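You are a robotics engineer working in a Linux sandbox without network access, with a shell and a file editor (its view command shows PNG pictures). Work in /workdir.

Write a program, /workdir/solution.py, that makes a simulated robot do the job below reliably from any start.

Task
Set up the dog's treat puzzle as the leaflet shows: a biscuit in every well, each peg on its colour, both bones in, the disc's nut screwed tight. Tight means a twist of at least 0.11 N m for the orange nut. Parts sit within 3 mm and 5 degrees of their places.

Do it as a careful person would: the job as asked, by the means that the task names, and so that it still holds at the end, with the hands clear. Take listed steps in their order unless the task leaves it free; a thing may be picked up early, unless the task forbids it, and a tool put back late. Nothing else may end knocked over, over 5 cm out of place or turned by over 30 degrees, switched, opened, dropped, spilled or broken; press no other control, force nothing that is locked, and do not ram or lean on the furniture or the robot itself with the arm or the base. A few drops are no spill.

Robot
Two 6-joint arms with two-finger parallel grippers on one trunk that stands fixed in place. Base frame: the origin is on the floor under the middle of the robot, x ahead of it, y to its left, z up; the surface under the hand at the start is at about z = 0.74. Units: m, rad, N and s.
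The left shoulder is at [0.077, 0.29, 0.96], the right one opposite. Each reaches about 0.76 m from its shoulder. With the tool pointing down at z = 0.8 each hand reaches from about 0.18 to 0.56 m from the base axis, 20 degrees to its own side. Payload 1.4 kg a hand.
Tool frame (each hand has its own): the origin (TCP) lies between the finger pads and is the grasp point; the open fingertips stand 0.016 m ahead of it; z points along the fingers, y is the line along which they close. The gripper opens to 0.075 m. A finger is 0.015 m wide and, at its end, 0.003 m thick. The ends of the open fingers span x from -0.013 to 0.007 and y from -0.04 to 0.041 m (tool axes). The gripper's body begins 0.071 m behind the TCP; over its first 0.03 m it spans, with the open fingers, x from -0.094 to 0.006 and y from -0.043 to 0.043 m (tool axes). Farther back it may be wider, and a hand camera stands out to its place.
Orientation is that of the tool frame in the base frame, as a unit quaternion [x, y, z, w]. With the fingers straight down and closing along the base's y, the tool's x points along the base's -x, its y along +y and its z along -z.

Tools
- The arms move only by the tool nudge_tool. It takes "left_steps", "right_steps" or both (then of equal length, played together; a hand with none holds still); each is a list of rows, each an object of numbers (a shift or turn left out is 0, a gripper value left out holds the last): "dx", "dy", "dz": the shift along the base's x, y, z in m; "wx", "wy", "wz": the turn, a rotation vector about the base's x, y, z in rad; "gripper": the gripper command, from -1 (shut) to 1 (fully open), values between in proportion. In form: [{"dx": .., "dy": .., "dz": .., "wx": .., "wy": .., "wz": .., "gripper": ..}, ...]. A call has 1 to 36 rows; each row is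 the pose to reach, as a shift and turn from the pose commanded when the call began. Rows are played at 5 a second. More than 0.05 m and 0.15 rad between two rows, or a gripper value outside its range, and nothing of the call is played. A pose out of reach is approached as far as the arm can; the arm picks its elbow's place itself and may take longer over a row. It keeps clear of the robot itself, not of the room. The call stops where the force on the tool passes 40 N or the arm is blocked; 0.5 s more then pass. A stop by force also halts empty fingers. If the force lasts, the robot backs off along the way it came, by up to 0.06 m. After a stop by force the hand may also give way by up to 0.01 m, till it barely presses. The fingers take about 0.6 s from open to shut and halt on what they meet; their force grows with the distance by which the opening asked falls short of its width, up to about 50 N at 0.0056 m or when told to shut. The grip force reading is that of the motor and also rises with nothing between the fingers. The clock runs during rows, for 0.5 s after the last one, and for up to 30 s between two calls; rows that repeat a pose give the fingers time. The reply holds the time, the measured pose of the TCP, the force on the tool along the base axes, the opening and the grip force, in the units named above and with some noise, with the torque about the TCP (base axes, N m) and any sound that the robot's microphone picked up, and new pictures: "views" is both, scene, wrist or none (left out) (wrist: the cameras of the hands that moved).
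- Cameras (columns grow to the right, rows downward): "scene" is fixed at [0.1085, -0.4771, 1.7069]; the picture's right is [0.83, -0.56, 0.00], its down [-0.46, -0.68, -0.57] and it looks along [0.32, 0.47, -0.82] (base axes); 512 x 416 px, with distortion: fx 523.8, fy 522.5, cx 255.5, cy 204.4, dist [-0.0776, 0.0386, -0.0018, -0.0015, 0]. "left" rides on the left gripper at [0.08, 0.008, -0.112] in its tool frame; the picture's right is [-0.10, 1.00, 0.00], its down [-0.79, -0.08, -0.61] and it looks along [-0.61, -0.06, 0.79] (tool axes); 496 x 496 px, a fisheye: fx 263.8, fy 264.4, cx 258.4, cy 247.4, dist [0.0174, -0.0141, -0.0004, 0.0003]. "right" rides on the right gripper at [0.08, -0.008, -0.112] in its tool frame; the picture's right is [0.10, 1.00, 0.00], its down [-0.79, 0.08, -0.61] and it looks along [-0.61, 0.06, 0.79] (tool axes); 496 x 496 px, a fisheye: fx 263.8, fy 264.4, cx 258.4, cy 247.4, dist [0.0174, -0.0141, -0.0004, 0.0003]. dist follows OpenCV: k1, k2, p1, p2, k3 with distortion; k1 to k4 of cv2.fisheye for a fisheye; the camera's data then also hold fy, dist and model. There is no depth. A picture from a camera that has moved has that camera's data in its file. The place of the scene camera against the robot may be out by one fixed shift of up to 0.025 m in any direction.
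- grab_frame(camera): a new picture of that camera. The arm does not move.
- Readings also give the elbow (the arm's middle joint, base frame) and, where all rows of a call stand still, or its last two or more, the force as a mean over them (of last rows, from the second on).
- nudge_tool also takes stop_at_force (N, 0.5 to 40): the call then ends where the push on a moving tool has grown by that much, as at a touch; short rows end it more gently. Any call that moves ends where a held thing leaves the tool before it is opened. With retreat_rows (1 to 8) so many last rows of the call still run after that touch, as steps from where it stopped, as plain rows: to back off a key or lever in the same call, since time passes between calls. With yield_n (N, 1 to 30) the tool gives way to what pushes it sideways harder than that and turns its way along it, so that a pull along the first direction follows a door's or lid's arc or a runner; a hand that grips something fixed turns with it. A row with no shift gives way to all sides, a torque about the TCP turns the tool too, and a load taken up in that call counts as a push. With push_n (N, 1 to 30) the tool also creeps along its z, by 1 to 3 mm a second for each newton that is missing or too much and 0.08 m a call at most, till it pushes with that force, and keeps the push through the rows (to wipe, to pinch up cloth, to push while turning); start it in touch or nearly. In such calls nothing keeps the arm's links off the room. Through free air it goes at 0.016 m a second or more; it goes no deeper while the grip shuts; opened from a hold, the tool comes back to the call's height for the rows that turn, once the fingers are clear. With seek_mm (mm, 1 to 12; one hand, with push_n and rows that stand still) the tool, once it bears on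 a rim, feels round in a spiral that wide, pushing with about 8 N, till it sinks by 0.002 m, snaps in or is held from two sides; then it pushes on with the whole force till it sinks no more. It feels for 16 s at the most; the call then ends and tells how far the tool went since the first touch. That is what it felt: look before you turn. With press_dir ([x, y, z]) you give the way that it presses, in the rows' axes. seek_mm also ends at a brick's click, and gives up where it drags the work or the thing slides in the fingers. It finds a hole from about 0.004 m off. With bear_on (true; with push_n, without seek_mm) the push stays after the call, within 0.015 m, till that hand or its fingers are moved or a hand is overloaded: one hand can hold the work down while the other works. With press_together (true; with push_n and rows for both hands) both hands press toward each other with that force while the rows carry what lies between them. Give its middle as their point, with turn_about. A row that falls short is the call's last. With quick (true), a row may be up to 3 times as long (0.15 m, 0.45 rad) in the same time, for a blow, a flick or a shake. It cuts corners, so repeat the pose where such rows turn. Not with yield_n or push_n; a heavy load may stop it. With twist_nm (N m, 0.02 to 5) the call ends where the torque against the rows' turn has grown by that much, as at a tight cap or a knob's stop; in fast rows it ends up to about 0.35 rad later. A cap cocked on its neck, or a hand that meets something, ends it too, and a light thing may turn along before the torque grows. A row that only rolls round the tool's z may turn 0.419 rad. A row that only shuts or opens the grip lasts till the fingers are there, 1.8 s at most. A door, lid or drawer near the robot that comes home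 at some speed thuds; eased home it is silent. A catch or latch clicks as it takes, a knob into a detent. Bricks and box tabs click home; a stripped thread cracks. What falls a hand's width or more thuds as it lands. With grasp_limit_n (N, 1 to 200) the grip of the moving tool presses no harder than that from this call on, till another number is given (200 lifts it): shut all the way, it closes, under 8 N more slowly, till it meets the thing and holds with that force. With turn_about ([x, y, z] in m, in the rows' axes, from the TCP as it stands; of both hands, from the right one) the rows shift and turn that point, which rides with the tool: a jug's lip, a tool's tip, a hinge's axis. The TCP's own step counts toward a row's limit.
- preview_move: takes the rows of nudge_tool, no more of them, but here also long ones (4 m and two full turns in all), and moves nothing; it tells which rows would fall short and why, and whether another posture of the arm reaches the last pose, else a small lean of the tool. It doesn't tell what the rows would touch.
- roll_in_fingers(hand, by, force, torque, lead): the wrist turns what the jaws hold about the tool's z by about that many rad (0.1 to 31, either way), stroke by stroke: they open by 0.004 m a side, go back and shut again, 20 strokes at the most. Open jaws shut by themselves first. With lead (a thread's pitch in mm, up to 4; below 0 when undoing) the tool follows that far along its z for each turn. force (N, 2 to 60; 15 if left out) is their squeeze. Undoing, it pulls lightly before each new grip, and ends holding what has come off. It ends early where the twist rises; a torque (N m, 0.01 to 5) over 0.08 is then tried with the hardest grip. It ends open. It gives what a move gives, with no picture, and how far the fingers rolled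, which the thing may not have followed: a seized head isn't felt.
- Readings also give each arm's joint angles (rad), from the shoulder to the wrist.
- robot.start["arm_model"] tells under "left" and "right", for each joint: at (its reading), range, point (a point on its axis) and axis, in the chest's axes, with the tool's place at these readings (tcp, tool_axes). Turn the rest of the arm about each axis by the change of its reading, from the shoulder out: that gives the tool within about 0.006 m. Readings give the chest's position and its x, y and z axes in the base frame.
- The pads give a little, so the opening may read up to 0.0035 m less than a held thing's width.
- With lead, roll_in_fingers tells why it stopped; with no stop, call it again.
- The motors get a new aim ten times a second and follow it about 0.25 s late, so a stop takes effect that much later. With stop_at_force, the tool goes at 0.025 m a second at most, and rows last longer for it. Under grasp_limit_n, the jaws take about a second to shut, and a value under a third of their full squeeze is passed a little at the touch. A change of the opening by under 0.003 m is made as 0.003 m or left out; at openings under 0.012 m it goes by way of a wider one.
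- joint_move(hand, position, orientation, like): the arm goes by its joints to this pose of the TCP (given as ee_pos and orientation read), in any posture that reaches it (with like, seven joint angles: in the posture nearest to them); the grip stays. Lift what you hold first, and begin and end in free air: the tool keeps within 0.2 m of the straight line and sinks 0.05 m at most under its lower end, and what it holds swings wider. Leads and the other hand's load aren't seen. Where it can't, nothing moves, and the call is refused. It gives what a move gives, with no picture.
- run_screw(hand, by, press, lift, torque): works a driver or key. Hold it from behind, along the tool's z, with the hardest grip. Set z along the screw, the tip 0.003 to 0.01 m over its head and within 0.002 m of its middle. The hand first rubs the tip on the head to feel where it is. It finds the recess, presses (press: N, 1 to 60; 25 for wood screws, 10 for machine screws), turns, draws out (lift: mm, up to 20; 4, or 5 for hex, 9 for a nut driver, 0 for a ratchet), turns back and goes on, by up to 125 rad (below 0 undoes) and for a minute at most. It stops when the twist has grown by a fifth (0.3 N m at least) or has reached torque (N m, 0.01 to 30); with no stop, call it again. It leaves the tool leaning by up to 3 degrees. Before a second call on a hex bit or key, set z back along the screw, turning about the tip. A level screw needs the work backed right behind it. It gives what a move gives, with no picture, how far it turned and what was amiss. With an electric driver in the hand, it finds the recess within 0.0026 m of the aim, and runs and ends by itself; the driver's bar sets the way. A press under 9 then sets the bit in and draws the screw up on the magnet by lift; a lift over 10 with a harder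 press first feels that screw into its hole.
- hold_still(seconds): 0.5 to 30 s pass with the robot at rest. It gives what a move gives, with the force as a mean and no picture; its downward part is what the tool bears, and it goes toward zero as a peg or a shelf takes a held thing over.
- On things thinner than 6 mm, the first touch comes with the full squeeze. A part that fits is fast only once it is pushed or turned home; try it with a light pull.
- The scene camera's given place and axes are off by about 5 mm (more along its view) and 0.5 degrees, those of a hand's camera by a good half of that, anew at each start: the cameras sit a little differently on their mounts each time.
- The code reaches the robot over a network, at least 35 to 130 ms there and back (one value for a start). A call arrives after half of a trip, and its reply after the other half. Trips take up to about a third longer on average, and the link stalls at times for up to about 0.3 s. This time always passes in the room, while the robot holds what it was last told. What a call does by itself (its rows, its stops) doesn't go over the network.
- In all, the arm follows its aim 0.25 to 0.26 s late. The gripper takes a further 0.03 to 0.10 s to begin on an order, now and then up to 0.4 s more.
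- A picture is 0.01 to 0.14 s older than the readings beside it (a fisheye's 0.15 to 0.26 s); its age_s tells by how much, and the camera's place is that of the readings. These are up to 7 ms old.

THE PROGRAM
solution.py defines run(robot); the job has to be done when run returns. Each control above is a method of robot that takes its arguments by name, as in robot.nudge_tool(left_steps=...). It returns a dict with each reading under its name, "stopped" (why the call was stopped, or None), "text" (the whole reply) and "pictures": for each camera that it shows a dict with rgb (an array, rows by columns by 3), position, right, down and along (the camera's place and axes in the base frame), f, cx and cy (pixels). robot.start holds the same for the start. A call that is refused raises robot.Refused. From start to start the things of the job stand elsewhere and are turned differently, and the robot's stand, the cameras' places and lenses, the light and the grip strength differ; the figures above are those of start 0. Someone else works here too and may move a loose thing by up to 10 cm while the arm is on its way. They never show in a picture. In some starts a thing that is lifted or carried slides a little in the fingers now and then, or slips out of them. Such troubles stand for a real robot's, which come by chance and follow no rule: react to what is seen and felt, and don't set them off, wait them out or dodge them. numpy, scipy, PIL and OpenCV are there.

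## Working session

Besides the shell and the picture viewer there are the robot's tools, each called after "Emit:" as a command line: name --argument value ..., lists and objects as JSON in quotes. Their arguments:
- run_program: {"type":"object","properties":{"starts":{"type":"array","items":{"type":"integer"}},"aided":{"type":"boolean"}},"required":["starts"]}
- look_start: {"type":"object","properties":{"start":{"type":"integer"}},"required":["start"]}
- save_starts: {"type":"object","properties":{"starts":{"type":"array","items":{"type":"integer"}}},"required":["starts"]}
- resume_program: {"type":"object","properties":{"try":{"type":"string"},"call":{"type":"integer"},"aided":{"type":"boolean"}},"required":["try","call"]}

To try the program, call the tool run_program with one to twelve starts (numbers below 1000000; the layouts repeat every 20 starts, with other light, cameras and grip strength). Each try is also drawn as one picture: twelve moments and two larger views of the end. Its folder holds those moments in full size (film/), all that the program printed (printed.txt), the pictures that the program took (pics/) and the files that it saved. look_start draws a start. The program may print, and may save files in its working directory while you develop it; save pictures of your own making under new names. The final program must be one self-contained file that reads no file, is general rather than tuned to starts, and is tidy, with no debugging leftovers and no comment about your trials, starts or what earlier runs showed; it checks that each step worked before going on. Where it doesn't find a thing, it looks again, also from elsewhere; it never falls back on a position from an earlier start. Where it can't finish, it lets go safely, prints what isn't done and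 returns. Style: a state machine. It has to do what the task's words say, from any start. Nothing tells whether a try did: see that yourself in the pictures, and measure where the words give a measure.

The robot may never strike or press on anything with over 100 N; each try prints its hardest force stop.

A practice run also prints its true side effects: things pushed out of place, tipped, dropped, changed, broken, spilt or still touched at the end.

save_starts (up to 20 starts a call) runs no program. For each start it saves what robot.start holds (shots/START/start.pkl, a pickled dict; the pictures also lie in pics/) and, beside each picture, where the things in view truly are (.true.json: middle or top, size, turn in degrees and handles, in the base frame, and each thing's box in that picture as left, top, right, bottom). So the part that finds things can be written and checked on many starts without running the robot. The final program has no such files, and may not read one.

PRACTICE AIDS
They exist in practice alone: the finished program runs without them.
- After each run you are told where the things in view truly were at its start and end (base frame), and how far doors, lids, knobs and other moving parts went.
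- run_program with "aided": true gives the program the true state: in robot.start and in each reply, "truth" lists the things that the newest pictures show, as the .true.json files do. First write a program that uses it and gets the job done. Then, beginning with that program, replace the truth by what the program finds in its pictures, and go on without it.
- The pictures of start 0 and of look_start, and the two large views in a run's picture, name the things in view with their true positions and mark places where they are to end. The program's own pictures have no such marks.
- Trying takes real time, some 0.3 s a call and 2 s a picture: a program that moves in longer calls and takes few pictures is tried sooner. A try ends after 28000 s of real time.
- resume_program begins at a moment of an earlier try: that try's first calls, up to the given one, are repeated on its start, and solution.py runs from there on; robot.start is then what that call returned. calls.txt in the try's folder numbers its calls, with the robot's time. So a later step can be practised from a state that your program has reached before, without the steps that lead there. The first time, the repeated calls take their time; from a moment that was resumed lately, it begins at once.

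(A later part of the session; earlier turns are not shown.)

```bash
cd /workdir && ls && ls runs && wc -l src/*.py && cat src/a_geometry.py src/b_vision.py
```

```text
cam.py
dev.py
edge.py
errm.py
errm2.py
fing.py
fr.py
fr2.py
fr3.py
geo1.py
geo2.py
hook.py
kin.py
lg.py
mk.sh
pics
pics.py
replay.py
runs
shots
show.py
shp.py
solution.py
src
start0
t1.py
t10.py
t11.py
t12.py
t13.py
t14.py
t15.py
t2.py
t3.py
t4.py
t5.py
t6.py
t7.py
t8.py
t9.py
tmp
x1.py
x2.py
002_start0
003_start0
003_start1
003_start2
003_start3
004_start2
004_start5
005_start5
006_start0
006_start15
006_start5
007_start5
008_start15
008_start5
009_start15
  170 src/a_geometry.py
  201 src/b_vision.py
  105 src/c_shapes.py
  287 src/d_arms.py
  221 src/e_scene.py
  984 total
import cv2
import numpy as np
from scipy.spatial import ConvexHull
from scipy.spatial.transform import Rotation

MM = 0.001
DEG = np.pi / 180
UP = np.array([0.0, 0.0, 1.0])


# ---------------------------------------------------------------- poses (4 x 4 matrices)

def pose(at=(0, 0, 0), axes=None):
    matrix = np.eye(4)
    matrix[:3, 3] = at
    if axes is not None:
        matrix[:3, :3] = axes
    return matrix


def rotation(vector):
    return Rotation.from_rotvec(vector).as_matrix()


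def squared(axes):
    """The rotation nearest to three rounded axes, given as rows."""
    return Rotation.from_matrix(np.transpose(axes)).as_matrix()


def level(at, yaw=0.0):
    return pose(at, rotation(yaw * UP))


def inverse(frame):
    return pose(-frame[:3, :3].T @ frame[:3, 3], frame[:3, :3].T)


def carried(frame, points):
    return np.asarray(points) @ frame[:3, :3].T + frame[:3, 3]


def moved(frame, step):
    """The frame shifted by step[:3] and turned about its origin by step[3:], in outer axes."""
    return pose(frame[:3, 3] + step[:3], rotation(step[3:]) @ frame[:3, :3])


def step_to(start, end):
    turn = Rotation.from_matrix(end[:3, :3] @ start[:3, :3].T).as_rotvec()
    return np.r_[end[:3, 3] - start[:3, 3], turn]


def rigid(axes, lever):
    """How a point at the lever's end shifts and turns with shifts along and turns about the axes."""
    return np.block([[axes, np.cross(axes.T, lever).T], [np.zeros((3, 3)), axes]])


def raised(frame, height):
    return pose(frame[:3, 3] + height * UP, frame[:3, :3])


def yaw_of(frame):
    return np.arctan2(frame[1, 0] - frame[0, 1], frame[0, 0] + frame[1, 1])


def lean_of(frame):
    return np.arccos(np.clip(frame[2, 2], -1, 1))


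def wrapped(angle, period=2 * np.pi):
    return (angle + period / 2) % period - period / 2


def length(vectors):
    return np.linalg.norm(vectors, axis=-1)


def unit(vectors):
    return vectors / (length(vectors)[..., None] + 1e-12)


def tool_axes(heading, tilt):
    """Fingers that close level and lean from straight down by tilt toward the heading."""
    return rotation(heading * UP) @ rotation([0, -tilt, 0]) @ np.diag([-1.0, 1.0, -1.0])


# ---------------------------------------------------------------- shapes

def circle(middle, radius, count=36):
    angles = np.arange(count) * 2 * np.pi / count
    return np.add(middle, radius * np.stack([np.cos(angles), np.sin(angles), 0 * angles], -1))


def rectangle(middle, half_x, half_y):
    return np.add(middle, np.array([[1, -1, 0], [1, 1, 0], [-1, 1, 0], [-1, -1, 0]]) * [half_x, half_y, 0])


def dotted(starts, ends, spacing):
    """Evenly spaced points on the line segments, with the index of each one's segment."""
    spans = length(ends - starts)
    totals = np.cumsum(spans)
    marks = np.arange(spacing / 2, totals[-1], spacing)
    index = np.searchsorted(totals, marks)
    back = (totals[index] - marks) / spans[index]
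    return ends[index] + back[:, None] * (starts - ends)[index], index


class Solid:
    """A convex body."""

    def __init__(self, *point_sets):
        self.points = np.vstack(point_sets)
        hull = ConvexHull(self.points)
        self.planes, face = np.unique(hull.equations.round(7), axis=0, return_inverse=True)
        edges = [(*np.delete(hull.simplices[i], k), face[i], face[j])
                 for i, neighbours in enumerate(hull.neighbors) for k, j in enumerate(neighbours)
                 if face[i] < face[j]]
        self.edges = np.array(edges)

    def outline(self, eye, spacing):
        """Points of the silhouette seen from the eye, with its direction and outward normal there."""
        faces_eye = self.planes[:, :3] @ eye + self.planes[:, 3] > 0
        edges = self.edges[faces_eye[self.edges[:, 2]] != faces_eye[self.edges[:, 3]]]
        if not len(edges):
            return np.zeros((3, 0, 3))
        starts, ends = self.points[edges[:, 0]], self.points[edges[:, 1]]
        points, index = dotted(starts, ends, spacing)
        along = unit(ends - starts)[index]
        outward = unit(np.cross(along, points - eye))
        outward *= np.sign(np.sum(outward * (points - self.points.mean(0)), 1))[:, None]
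        return np.array([points, along, outward])

    def entry(self, eye, points, grown=0.0):
        """Where each ray from the eye enters the body, as a share of the way to its point."""
        gap = self.planes[:, :3] @ eye + self.planes[:, 3] - grown
        rate = (points - eye) @ self.planes[:, :3].T
        share = -gap / np.where(abs(rate) < 1e-12, 1e-12, rate)
        enters = np.where(rate < 0, share, 0).max(1)
        leaves = np.where(rate >= 0, share, np.inf).min(1)
        return np.where(enters < leaves, enters, np.inf)

    def gap(self, points):
        """About how far the points are outside the body; below zero inside."""
        return (points @ self.planes[:, :3].T + self.planes[:, 3]).max(1)


def lathed(*profile, middle=(0, 0)):
    """The convex body of revolution through the (radius, height) pairs, given in mm."""
    return Solid(*[circle((*middle, height), radius) * MM for radius, height in profile])


def extruded(outline, height):
    return Solid(outline * MM, (outline + height * UP) * MM)


class Mark:
    """A closed line on a level face, anticlockwise from above, across which the cue rises outward."""

    def __init__(self, corners, cue, facing=1, wall=0):
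        self.starts = np.asarray(corners) * MM
        self.ends = np.roll(self.starts, -1, 0)
        self.cue, self.facing, self.wall = cue, facing, wall * MM

    def outline(self, eye, spacing):
        if self.facing * unit(eye - self.starts.mean(0))[2] < 0.2:
            return np.zeros((3, 0, 3))
        points, index = dotted(self.starts, self.ends, spacing)
        along = unit(self.ends - self.starts)[index]
        outward = np.cross(along, UP)
        wall_shows = np.sum(outward * (eye - points), 1) < 0
        return np.array([points - np.outer(wall_shows, self.facing * self.wall * UP), along, outward])


# ---------------------------------------------------------------- colours

WOOD = np.array([152.0, 111.0, 67.0])

# Each surface's log(red / green) and log(green / blue), and how far they stray, with the camera balanced on the wood.
COLOURS = {"red": (1.08, 0.15, 0.28, 0.22), "yellow": (0.28, 1.3, 0.17, 0.55), "blue": (-0.43, -0.47, 0.25, 0.25),
           "green": (-0.46, 0.48, 0.25, 0.25), "orange": (0.64, 0.85, 0.17, 0.3), "crust": (0.38, 0.58, 0.15, 0.17),
           "marrow": (0.7, 0.22, 0.15, 0.18), "cream": (0.06, 0.15, 0.09, 0.09)}


def tint_of(rgb):
    return np.log((rgb[..., :2] + 6) / (rgb[..., 1:] + 6))


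def unlike(rgb, *colours):
    """How far pixels are from the nearest of these colours; 1 is the edge of what may still be it."""
    tint = tint_of(rgb)
    return np.min([length((tint - COLOURS[colour][:2]) / COLOURS[colour][2:]) for colour in colours], 0)


def brighter(rgb):
    return np.log(rgb.mean(-1) + 10)


def darker(rgb):
    return -brighter(rgb)


def leaving(colour):
    return lambda rgb: 0.3 * np.minimum(unlike(rgb, colour), 3)


def entering(colour):
    return lambda rgb: -leaving(colour)(rgb)


def less_red(rgb):
    return tint_of(rgb) @ [-1, 1]


# ---------------------------------------------------------------- pictures

class Picture:
    """A hand camera's picture, with the camera's pose and the fingers that block its view."""

    def __init__(self, data, camera, gains=1.0, fingers=()):
        self.rgb = (data["rgb"] * gains).astype(np.float32)
        self.focal = np.array([data["f"], data["fy"]])
        self.centre = np.array([data["cx"], data["cy"]])
        self.lens = np.r_[np.asarray(data["dist"])[::-1], 1]
        self.camera = camera
        self.fingers = fingers

    def pixels(self, points):
        """Where points in the camera's frame appear."""
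        radius = length(points[..., :2]) + 1e-12
        angle = np.arctan2(radius, points[..., 2])
        scale = angle * np.polyval(self.lens, angle ** 2) / radius
        return points[..., :2] * scale[..., None] * self.focal + self.centre

    def rays(self, pixels):
        """The pixels' directions in the robot's frame."""
        offset = (pixels - self.centre) / self.focal
        angle = bent = length(offset) + 1e-12
        for _ in range(4):
            angle = bent / np.polyval(self.lens, angle ** 2)
        rays = np.concatenate([offset * (np.sin(angle) / bent)[..., None], np.cos(angle)[..., None]], -1)
        return rays @ self.camera[:3, :3].T

    def on_plane(self, pixels, height):
        rays = self.rays(pixels)
        return self.camera[:3, 3] + rays * ((height - self.camera[2, 3]) / np.minimum(rays[..., 2:], -1e-3))

    def colours(self, pixels):
        grid = pixels.astype(np.float32).reshape(len(pixels), -1, 2)
        found = cv2.remap(self.rgb, grid[..., 0], grid[..., 1], cv2.INTER_LINEAR, borderMode=cv2.BORDER_REPLICATE)
        return found.reshape(*pixels.shape[:-1], 3)

    def shows(self, points):
        """Which points in the camera's frame lie within the picture and clear of the hand."""
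        pixels = self.pixels(points)
        clear = np.all((pixels > 5) & (pixels < np.array(self.rgb.shape[1::-1]) - 6), -1)
        clear &= length(pixels - self.centre) < 1.05 * self.focal[0]
        for frame, solid in self.fingers:
            clear &= solid.entry(frame[:3, 3], carried(frame, points), 1 * MM) > 1
        return clear

    def edges(self, pixels, normals, cue, reach):
        """How far along each normal the best edge lies, and how strong it is."""
        offsets = np.arange(-reach - 3, reach + 3.1, 0.5)
        lines = pixels[:, None] + offsets[:, None] * normals[:, None]
        aside = 0.8 * normals[:, None, ::-1] * [1, -1]
        profile = sum(self.colours(lines + k * aside) for k in (-1, 0, 1)) / 3
        value = cue(profile)
        rise = (value[:, 6:] + value[:, 5:-1] + value[:, 4:-2] - value[:, 2:-4] - value[:, 1:-5] - value[:, :-6]) / 3
        rise, offsets = rise[:, 3:-3], offsets[6:-6]
        best = np.argmax(rise * (1 - 0.4 * (offsets / reach) ** 2), 1)
        rows = np.arange(len(pixels))
        window = profile[rows[:, None], best[:, None] + np.arange(13)]
        change = unit(window[:, 9:12].mean(1) - window[:, 1:4].mean(1))
        slope = np.maximum(np.einsum("nsc,nc->ns", np.diff(window, axis=1), change), 0)
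        places = np.arange(12) * 0.5 - 2.75
        shift = np.zeros(len(pixels))
        for _ in range(4):
            weight = slope * np.exp(-0.5 * ((places - shift[:, None]) / 1.2) ** 2)
            shift = weight @ places / (weight.sum(1) + 1e-9)
        return offsets[best] + shift, rise[rows, best]


class Shape:
    """A thing's convex pieces, colours and markings, in a frame at the middle of its foot.

    The period is the turn about z after which it looks the same; zero for a round thing.
    """

    def __init__(self, solids, marks=(), name="", colours=(), period=0.0):
        self.solids, self.marks, self.name, self.colours, self.period = solids, marks, name, colours, period
        self.points = np.vstack([solid.points for solid in solids])
        self.middle = (self.points.min(0) + self.points.max(0)) / 2
        self.height = self.points[:, 2].max()
        self.radius = length(self.points[:, :2]).max()
        self.extent = length(self.points - self.middle).max()

    def lines(self, eye, spacing):
        """The lines that should show from the eye: points, directions and outward normals, and a cue."""
        for solid in self.solids:
            line = solid.outline(eye, spacing)
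            free = np.ones(line.shape[1], bool)
            for other in self.solids:
                if other is not solid:
                    free &= np.isinf(other.entry(eye, line[0], -0.1 * MM))
            yield line[:, free], leaving(self.colours[0])
        for mark in self.marks:
            line = mark.outline(eye, spacing)
            free = np.ones(line.shape[1], bool)
            for solid in self.solids[1:]:
                free &= solid.entry(eye, line[0], -0.3 * MM) > 1
            yield line[:, free], mark.cue


class Fit:
    """A shape matched to the edges of a picture, beginning at a guess.

    The spread says how far the guess may be off: shifts and turns in the robot's axes.
    hidden(eye, points) tells which points in the robot's frame other things cover.
    """

    def __init__(self, picture, shape, guess, spread, reaches=(5, 3, 2), hidden=None):
        self.picture, self.shape, self.hidden = picture, shape, hidden
        self.pose, self.swell = guess, 0.0
        self.share, self.count, self.information = 0.0, 0, np.zeros((6, 6))
        stiffness = np.diag(1 / np.r_[spread, 0.15] ** 2)
        for reach in reaches:
            points, normals, targets, strong = self.measure(reach)
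            if strong.sum() < 8:
                self.share = 0.0
                return
            weights = strong / (0.3 + 0.12 * reach) ** 2
            for _ in range(4):
                misses, slopes = self.misses(points, normals, targets)
                robust = weights / (1 + (misses / (0.22 * reach)) ** 2)
                normal = slopes.T * robust @ slopes
                pull = slopes.T * robust @ misses + stiffness @ np.r_[step_to(guess, self.pose), self.swell]
                step = -np.linalg.solve(normal + stiffness, pull)
                self.pose, self.swell = moved(self.pose, step[:6]), self.swell + step[6]
        self.good = strong & (abs(misses) < 0.8)
        self.count = int(self.good.sum())
        self.share = self.count / len(points)
        self.points = points
        self.information = normal[:6, :6] - np.outer(normal[6, :6], normal[6, :6]) / (normal + stiffness)[6, 6]

    def measure(self, reach):
        picture = self.picture
        to_camera = inverse(picture.camera) @ self.pose
        eye = inverse(to_camera)[:3, 3]
        found = [(np.zeros((0, 3)), np.zeros((0, 2)), np.zeros((0, 2)), np.zeros(0, bool))]
        for line, cue in self.shape.lines(eye, 2.5 * length(eye - self.shape.middle) / picture.focal[0]):
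            visible = picture.shows(carried(to_camera, line[0]))
            if self.hidden is not None:
                visible &= ~self.hidden(picture.camera[:3, 3], carried(self.pose, line[0]))
            if visible.any():
                points, along, outward = line[:, visible]
                pixels, ahead, aside = (picture.pixels(carried(to_camera, points + 0.1 * MM * way))
                                        for way in (0, along, outward))
                normals = unit((ahead - pixels)[:, ::-1] * [1, -1])
                normals *= np.sign(np.sum(normals * (aside - pixels), 1))[:, None]
                offsets, strengths = picture.edges(pixels, normals, cue, reach)
                found.append((points, normals, pixels + offsets[:, None] * normals, strengths > 0.08))
        return map(np.concatenate, zip(*found))

    def misses(self, points, normals, targets):
        """Each edge's distance in pixels, and its change with the pose and the swell of all outlines."""
        placed = carried(self.pose, points)
        nudged = placed + 1e-6 * np.vstack([np.zeros(3), np.eye(3)])[:, None]
        pixels = self.picture.pixels(carried(inverse(self.picture.camera), nudged))
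        misses = np.sum((pixels - targets) * normals, -1)
        by_shift = (misses[1:] - misses[0]).T / 1e-6
        by_turn = np.cross(placed - self.pose[:3, 3], by_shift)
        return misses[0] + self.swell, np.c_[by_shift, by_turn, np.ones(len(points))]
```

```bash
cd /workdir && cat src/c_shapes.py src/d_arms.py
```

```text
# ---------------------------------------------------------------- the puzzle, in mm

BOARD_HALF = (110, 150)
BOARD_THICK = 38
SEAT_DEPTH = 6
WELL_RADIUS = 17.6
WELL_DEPTH = 34
SOCKET_RADIUS = 24.25
RECESS_HALF = (40, 24)
STUD_HEIGHT = 40
MAT_THICK = 8
SOCKETS = {"blue": (68, 110), "yellow": (0, 110), "red": (-68, 110)}
RECESSES = [(52, -110), (-52, -110)]
DISC_WELLS = [(30, 30), (30, -30), (-30, 30), (-30, -30)]
WELLS = [*SOCKETS.values(), *DISC_WELLS, *RECESSES]


def entering_wood(rgb):
    return -np.minimum(length(tint_of(rgb) - tint_of(WOOD)), 0.6)


class BoardShape(Shape):
    """The puzzle's base, in a frame at the foot of its stud with y toward the pegs."""

    def __init__(self):
        marks = [Mark(rectangle((0, 0, 0), *BOARD_HALF), darker)]
        marks += [Mark(circle((*well, 0 if well in DISC_WELLS else -SEAT_DEPTH), WELL_RADIUS), brighter)
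                  for well in WELLS]
        marks += [Mark(rectangle((*recess, 0), *RECESS_HALF), brighter) for recess in RECESSES]
        marks += [Mark(circle((*socket, 0), 31.4, 48), entering_wood) for socket in SOCKETS.values()]
        block = extruded(rectangle((0, 0, -BOARD_THICK), *BOARD_HALF), BOARD_THICK)
        super().__init__([block, lathed((4, 0), (4, STUD_HEIGHT))], marks)

    def lines(self, eye, spacing):
        for mark in self.marks:
            line = mark.outline(eye, 1.5 * spacing)
            yield line[:, ~self.covers(eye, line[0], 2 * MM)], mark.cue

    def covers(self, eye, points, margin=0.5 * MM):
        """Which points lie behind the stud, or under the top and not in view through an opening."""
        sunk = points[:, 2] < -0.5 * MM
        crossing = (points + (eye - points) * (points[:, 2:] / (points[:, 2:] - eye[2])))[:, :2] / MM
        inside = np.zeros(len(points), bool)
        for middles, radius in ((DISC_WELLS, WELL_RADIUS), (SOCKETS.values(), SOCKET_RADIUS)):
            for middle in middles:
                inside |= length(crossing - middle) < radius - margin / MM
        for middle in RECESSES:
            inside |= np.all(abs(crossing - middle) < np.subtract(RECESS_HALF, margin / MM), 1)
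        beneath = sunk & np.all(abs(crossing) < BOARD_HALF, 1) & ~inside
        block, stud = self.solids
        behind = sunk & (block.gap(points) > 0) & (block.entry(eye, points) < 1)
        return beneath | behind | (stud.entry(eye, points, margin) < 1)


def peg_shape(colour):
    foot = lathed((21.7, 0), (23.5, 1.5), (23.5, 10), (22.5, 12.1), (17, 23.6))
    return Shape([foot, lathed((17, 23.6), (16.6, 40.5), (15.2, 42))], [], colour + " peg", [colour])


def disc_shape():
    angles = np.linspace(-26, 26, 12) * DEG
    arc = np.stack([np.cos(angles), np.sin(angles), 0 * angles], -1)
    window = Mark(np.vstack([60.8 * arc, 23.8 * arc[::-1]]) + 6 * UP, entering("green"), wall=6)
    plate = Solid(circle((0, 0, 0), 70, 90) * MM, circle((0, 0, 6), 70, 90) * MM)
    hole = Mark(circle((0, 0, 26), 4.5), brighter)
    return Shape([plate, lathed((16, 6), (16, 26))], [window, hole], "disc", ["green"], 2 * np.pi)


def bone_shape():
    """The lid's length lies along x."""
    knuckles = [lathed((8, 6), (8, 24), middle=(x, y)) for x in (25, -25) for y in (5.8, -5.8)]
    shaft = extruded(rectangle((0, 0, 6), 25, 9), 18)
    return Shape([extruded(rectangle((0, 0, 0), 39, 23), 6), shaft, *knuckles], [], "bone", ["cream"], np.pi)


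def finger_solids(width):
    tip = [(7.8, 0, 14.7), (-6.7, 0, 14.7), (7.8, 1.2, 14.7), (-6.7, 2, 14.7)]
    knee = [(8, 0, -14.8), (-29.6, 0.4, -14.8), (8, 6.3, -14.8), (-29.6, 10.7, -14.8)]
    root = [(8, 2.5, -57.3), (-63.6, 2.5, -57.3), (8, 23.8, -57.3), (-63.6, 32.8, -57.3)]
    sides = [[(np.array(ring) * MM + [0, width / 2, 0]) * [1, side, 1] for ring in (tip, knee, root)]
             for side in (1, -1)]
    return [Solid(*rings[k:k + 2]) for rings in sides for k in (0, 1)]


class FingertipShape(Shape):
    """The ends of the open fingers, in the tool's frame."""

    def lines(self, eye, spacing):
        for line, _ in super().lines(eye, spacing):
            yield line[:, line[0][:, 2] > -30 * MM], brighter


BOARD = BoardShape()
BISCUIT = Shape([lathed((8.5, 0), (10, 1.8), (10, 16.2), (8.5, 18))],
                [Mark(circle((0, 0, 18), 5.5), less_red), Mark(circle((0, 0, 0), 5.5), less_red, facing=-1)],
                "biscuit", ["crust", "marrow"])
NUT = Shape([lathed((16, 0), (16, 13.6))], [Mark(circle((0, 0, 13.6), 3.9), brighter)], "nut", ["orange"])
DISC = disc_shape()
BONE = bone_shape()
PEGS = {colour: peg_shape(colour) for colour in SOCKETS}
OPEN_WIDTH = 75 * MM
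FINGERTIPS = FingertipShape(finger_solids(OPEN_WIDTH))
HAND_BODY = extruded(rectangle((-45, 0, -112), 53, 75), 55)


# ---------------------------------------------------------------- arms

JOINTS = [0, 1, 3, 4, 5, 6]
LINK_MASSES = [1.47, 0.98, 0.87, 0.7]
ROW_TIME = 0.2
JOINT_SPEED = 0.55

# What makes a hand's true pose differ from its reading, with the usual value and spread of each part:
# joint zeros, sag under the links' weight, play, the arm's stand, the camera's mount, and the warp that is left.
ZERO, SAG, PLAY, STAND, MOUNT = (slice(k, k + 6) for k in range(0, 30, 6))
WARP, DRIFT = slice(30, 45), slice(39, 45)
USUAL_FAULTS = np.array([0, 5, 0, 8, 0, 0, 0, 0.7, 0, 5, 5, 0, -2.4, -0.6, -0.4, -0.2, -1.1, -0.4,
                         4, 0, 0, 0, -17, 0] + [0] * 21) / 1000
FAULT_SPREADS = np.array([10, 20, 20, 70, 40, 40, 0.01, 0.5, 1, 3, 3, 0.01, 0.5, 0.5, 0.6, 0.5, 0.4, 0.4,
                          5, 5, 5, 3, 6, 2, 3, 3, 3, 6, 6, 6,
                          12, 12, 8, 5, 2, 12, 4, 2, 4, 0.9, 0.7, 0.7, 1.5, 2, 1.5]) / 1000
FAULTS = len(USUAL_FAULTS)


class Arm:
    """An arm's chain of joints, as its motors read it."""

    def __init__(self, model, chest):
        self.rest = np.array(model["at"])[JOINTS]
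        self.limits = np.array(model["range"])[JOINTS]
        self.points = np.array(model["point"])[JOINTS] + chest
        self.axes = unit(np.array(model["axis"])[JOINTS])
        self.tool = pose(np.add(model["tcp"], chest), squared(model["tool_axes"]))

    def chain(self, angles):
        """The tool's pose, and each joint's place and axis."""
        frame, points, axes = np.eye(4), [], []
        for point, axis, turn in zip(self.points, self.axes, rotation(self.axes * (angles - self.rest)[:, None])):
            points.append(carried(frame, point))
            axes.append(frame[:3, :3] @ axis)
            frame = frame @ pose(point - turn @ point, turn)
        return frame @ self.tool, np.array(points), np.array(axes)

    def jacobian(self, angles, point):
        _, points, axes = self.chain(angles)
        return np.vstack([np.cross(axes, point - points).T, axes.T])

    def weight_torques(self, angles):
        tool, points, axes = self.chain(angles)
        middles = [points[1:3].mean(0), points[2:4].mean(0), points[4], points[5] + 0.04 * tool[:3, 2]]
        return np.array([sum(axes[joint] @ np.cross(middles[link] - points[joint], -9.81 * LINK_MASSES[link] * UP)
                             for link in range(int(np.clip(joint - 1, 0, 3)), 4)) for joint in range(6)])

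    def solve(self, target, angles):
        """The joint angles for a pose, and whether they reach it with room to spare."""
        scale = np.array([1, 1, 1, 0.2, 0.2, 0.2])
        low, high = (self.limits + [[0.1, -0.1], [0.1, -0.1], [0.6, -0.1], [0.1, -0.08], [0.1, -0.1], [0.1, -0.1]]).T
        for _ in range(25):
            tool, points, axes = self.chain(angles)
            miss = scale * step_to(tool, target)
            if length(miss) < 2e-5:
                return angles, bool(np.all((angles > low) & (angles < high)))
            slopes = scale[:, None] * np.vstack([np.cross(axes, tool[:3, 3] - points).T, axes.T])
            step = np.linalg.solve(slopes.T @ slopes + 1e-5 * np.eye(6), slopes.T @ miss)
            angles = np.clip(angles + step * min(1, 0.5 / abs(step).max()), *self.limits.T)
        return angles, False


class Calibration:
    """A Kalman filter over both arms' faults and the board's place (x, y, z, yaw)."""

    SIZE = 2 * FAULTS + 4
    BOARD_PART = slice(2 * FAULTS, SIZE)

    def __init__(self):
        self.values = np.r_[USUAL_FAULTS, USUAL_FAULTS, np.zeros(4)]
        self.covariance = np.diag(np.r_[FAULT_SPREADS, FAULT_SPREADS, np.ones(4)] ** 2)

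    @property
    def board(self):
        return level(self.values[self.BOARD_PART][:3], self.values[self.BOARD_PART][3])

    def restart_board(self, frame):
        self.values[self.BOARD_PART] = np.r_[frame[:3, 3], yaw_of(frame)]
        self.covariance[self.BOARD_PART, self.BOARD_PART] += np.diag([0.01, 0.01, 1e-6, 0.25])

    def travel(self, hand, turns):
        """The drift, which no model explains, is renewed as the joints turn."""
        index = np.arange(self.SIZE)[hand.slot][DRIFT]
        kept = np.exp(-0.005 - length(turns) / 1.0)
        self.values[index] *= kept
        self.covariance[index] *= kept
        self.covariance[:, index] *= kept
        self.covariance[index, index] += (1 - kept ** 2) * FAULT_SPREADS[DRIFT] ** 2

    def absorb(self, measure, information, floor):
        """measure() gives a pose's miss under the present values, and its slopes."""
        noise = np.linalg.inv(information + 1e-3 * np.eye(6)) + np.diag(np.square(floor))
        before = self.values.copy()
        for _ in range(3):
            miss, slopes = measure()
            gain = self.covariance @ slopes.T @ np.linalg.inv(slopes @ self.covariance @ slopes.T + noise)
            self.values = before + gain @ (miss + slopes @ (self.values - before))
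        self.covariance -= gain @ slopes @ self.covariance
        self.covariance = (self.covariance + self.covariance.T) / 2

    def board_slopes(self, hand):
        """How the board's pose, as the hand's camera sees it, changes with the filter's values."""
        slopes = np.zeros((6, self.SIZE))
        slopes[:, hand.slot] = -hand.camera_slopes(self.board[:3, 3])
        slopes[:, self.BOARD_PART] = np.eye(6)[:, [0, 1, 2, 5]]
        return slopes

    def board_spread(self, hand):
        slopes = self.board_slopes(hand)
        return np.sqrt(np.diag(slopes @ self.covariance @ slopes.T))

    def see_board(self, hand, fit):
        seen = inverse(fit.picture.camera) @ fit.pose
        self.absorb(lambda: (step_to(self.board, hand.camera @ seen), self.board_slopes(hand)),
                    fit.information, [2e-4] * 3 + [1e-3] * 3)

    def see_fingers(self, hand, fit):
        """The fit's poses are in the tool's frame."""
        seen = inverse(fit.picture.camera) @ fit.pose
        slopes = np.zeros((6, self.SIZE))
        slopes[:, hand.slot][:, MOUNT] = -rigid(np.eye(3), -hand.mount[:3, 3])
        self.absorb(lambda: (step_to(np.eye(4), hand.mount @ seen), slopes), fit.information, [2e-4] * 3 + [8e-3] * 3)


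class Stopped(Exception):
    """A move met something on its way."""


class Hand:
    """Moves one hand in true poses and takes its pictures."""

    def __init__(self, robot, side, calibration):
        self.robot, self.side, self.calibration = robot, side, calibration
        self.slot = slice(0, FAULTS) if side == "left" else slice(FAULTS, 2 * FAULTS)
        start = robot.start
        self.arm = Arm(start["arm_model"][side], start["chest position"])
        self.shoulder = self.arm.points[0]
        self.home = self.shoulder + [0.36, 0, -0.06]
        home_angles = self.arm.solve(pose(self.home, tool_axes(0, 0)), self.arm.rest)[0]
        self.home_slopes = np.vstack([self.arm.jacobian(home_angles, self.home)[:3], np.zeros((3, 6))])
        self.angles, self.slack = self.arm.rest, np.zeros(6)
        self.gains = np.ones(3)
        self.read(start)
        camera = start["pictures"][side]
        camera = pose(camera["position"], squared([camera["right"], camera["down"], camera["along"]]))
        self.nominal_mount = inverse(self.reading) @ camera
        self.command, self.lag = self.reading, np.zeros(6)

    def read(self, reply):
        side = self.side
        angles = np.array(reply[side + "_joint angles"])[JOINTS]
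        tool = self.arm.chain(angles)[0]
        slopes = self.arm.jacobian(angles, tool[:3, 3])[:3]
        angles += slopes.T @ np.linalg.solve(slopes @ slopes.T + 0.01 * np.eye(3), reply[side + "_ee_pos"] - tool[:3, 3])
        self.calibration.travel(self, angles - self.angles)
        self.slack = np.clip(self.slack + (angles - self.angles) / 0.003, -1, 1)
        self.angles = angles
        self.reading = self.arm.chain(angles)[0]
        self.width = reply[side + "_width"]
        self.force = np.array(reply.get(side + "_mean force", reply[side + "_ft_force"]))
        self.twist = reply[side + "_torque"][2]
        self.reply = reply

    # ---- true poses

    @property
    def faults(self):
        return self.calibration.values[self.slot]

    def true_angles(self, angles):
        faults = self.faults
        return angles + faults[ZERO] + faults[SAG] * self.arm.weight_torques(angles) + faults[PLAY] * self.slack

    def warps(self, angles, point):
        """The shifts and turns of a tool at this point that go with each part of the warp."""
        stretch = np.vstack([np.diag(point - self.home), np.zeros((3, 3))])
        in_plane = rigid(rotation(self.heading_to(point) * UP), np.zeros(3))[:, [0, 2, 4]]
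        straightness = 1 / max(angles[2] - 0.25, 0.25) - 1
        return np.hstack([stretch, in_plane, straightness * in_plane, np.eye(6)])

    def true_pose(self, angles):
        """The joints' zeros turn the tool everywhere, but at its home they don't shift it."""
        faults = self.faults
        stand = moved(pose(self.shoulder), faults[STAND] - self.home_slopes @ faults[ZERO]) @ pose(-self.shoulder)
        tool = stand @ self.arm.chain(self.true_angles(angles))[0]
        return moved(tool, self.warps(angles, tool[:3, 3]) @ faults[WARP])

    @property
    def tool(self):
        return self.true_pose(self.angles)

    frame = tool

    @property
    def mount(self):
        return moved(self.nominal_mount, self.faults[MOUNT])

    @property
    def camera(self):
        return self.tool @ self.mount

    def camera_slopes(self, point):
        """How a point that rides with the camera shifts and turns with each fault."""
        tool, angles = self.tool, self.true_angles(self.angles)
        lever = point - tool[:3, 3]
        joints = self.arm.jacobian(angles, self.arm.chain(angles)[0][:3, 3] + lever)
        return np.hstack([joints - self.home_slopes, joints * self.arm.weight_torques(self.angles), joints * self.slack,
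                          rigid(np.eye(3), point - self.shoulder), rigid(tool[:3, :3], point - self.camera[:3, 3]),
                          rigid(np.eye(3), lever) @ self.warps(self.angles, tool[:3, 3])])

    def angles_for(self, target):
        """The readings at which the tool truly has this pose, and whether it is in easy reach."""
        angles, aim = self.angles, moved(target, step_to(self.tool, self.reading))
        for _ in range(3):
            angles, reached = self.arm.solve(aim, angles)
            aim = moved(self.arm.chain(angles)[0], step_to(self.true_pose(angles), target))
        return angles, reached

    def reaches(self, target):
        return self.angles_for(target)[1]

    def heading_to(self, point):
        return np.arctan2(*(point - self.shoulder)[1::-1])

    # ---- moves

    def play(self, commands, grip=None, **options):
        """Runs the rows to these commanded poses. Returns why the robot stopped, if it did."""
        for first in range(0, len(commands), 36):
            rows = [dict(zip(("dx", "dy", "dz", "wx", "wy", "wz"), step_to(self.command, command).tolist()))
                    for command in commands[first:first + 36]]
            if grip is not None:
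                rows[0]["gripper"] = float(np.clip(2 * grip / OPEN_WIDTH - 1, -1, 1))
            self.read(self.robot.nudge_tool(**{self.side + "_steps": rows}, **options))
            self.command = commands[first:first + 36][-1]
            if self.reply["stopped"] or "out of reach" in self.reply["text"]:
                self.command, self.lag = self.reading, np.zeros(6)
                return self.reply["stopped"] or "out of reach"
        return None

    def rows_through(self, targets, speed):
        """Commanded poses for a path that starts and ends gently and that the joints can keep up with."""
        path, times, angles = [self.command], [0.0], self.arm.solve(self.command, self.angles)[0]
        for target in targets:
            start = path[-1]
            step = step_to(start, moved(self.arm.chain(self.angles_for(target)[0])[0], self.lag))
            span = max(length(step[:3]), 0.27 * length(step[3:])) + 1e-6
            count = int(np.ceil(span / (15 * MM)))
            for k in range(1, count + 1):
                path.append(moved(start, step * k / count))
                before, angles = angles, self.arm.solve(path[-1], angles)[0]
                times.append(times[-1] + max(span / count / speed, abs(angles - before).max() / JOINT_SPEED))
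        count = int(np.ceil(times[-1] / ROW_TIME + 1.3))
        paces = np.minimum(np.minimum(np.arange(count), np.arange(count)[::-1]) / 2 + 0.5, 1)
        places = np.interp(np.cumsum(paces) / paces.sum() * times[-1], times, np.arange(len(path)))
        index = np.minimum(places.astype(int), len(path) - 2)
        return [moved(path[k], step_to(path[k], path[k + 1]) * (place - k)) for k, place in zip(index, places)]

    def go(self, *targets, speed=0.16, grip=None, **options):
        """Moves through true poses in free air."""
        rows = self.rows_through(targets, speed)
        reason = self.play(rows + rows[-1:], grip, **options)
        if reason:
            raise Stopped(reason)

    def settle(self, target, across=1 * MM, upright=1.5 * MM, tries=6):
        """Corrects what friction and tremor leave of a move."""
        for _ in range(tries):
            miss = step_to(self.tool, target)
            if length(miss[:2]) < across and abs(miss[2]) < upright:
                return True
            self.lag = np.clip(self.lag + 0.6 * miss, *np.outer([-1, 1], [8 * MM] * 3 + [2 * DEG] * 3))
            self.go(target, speed=0.02)
        return False

    def grip(self, width, force=None):
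        options = {} if force is None else {"grasp_limit_n": force}
        self.play([self.command] * 2, width, **options)

    def picture(self):
        self.read(self.robot.hold_still(seconds=0.5))
        reply = self.robot.grab_frame(camera=self.side)
        fingers = [(self.mount, solid) for solid in (*finger_solids(self.width), HAND_BODY)]
        return Picture(reply["pictures"][self.side], self.camera, self.gains, fingers)
```

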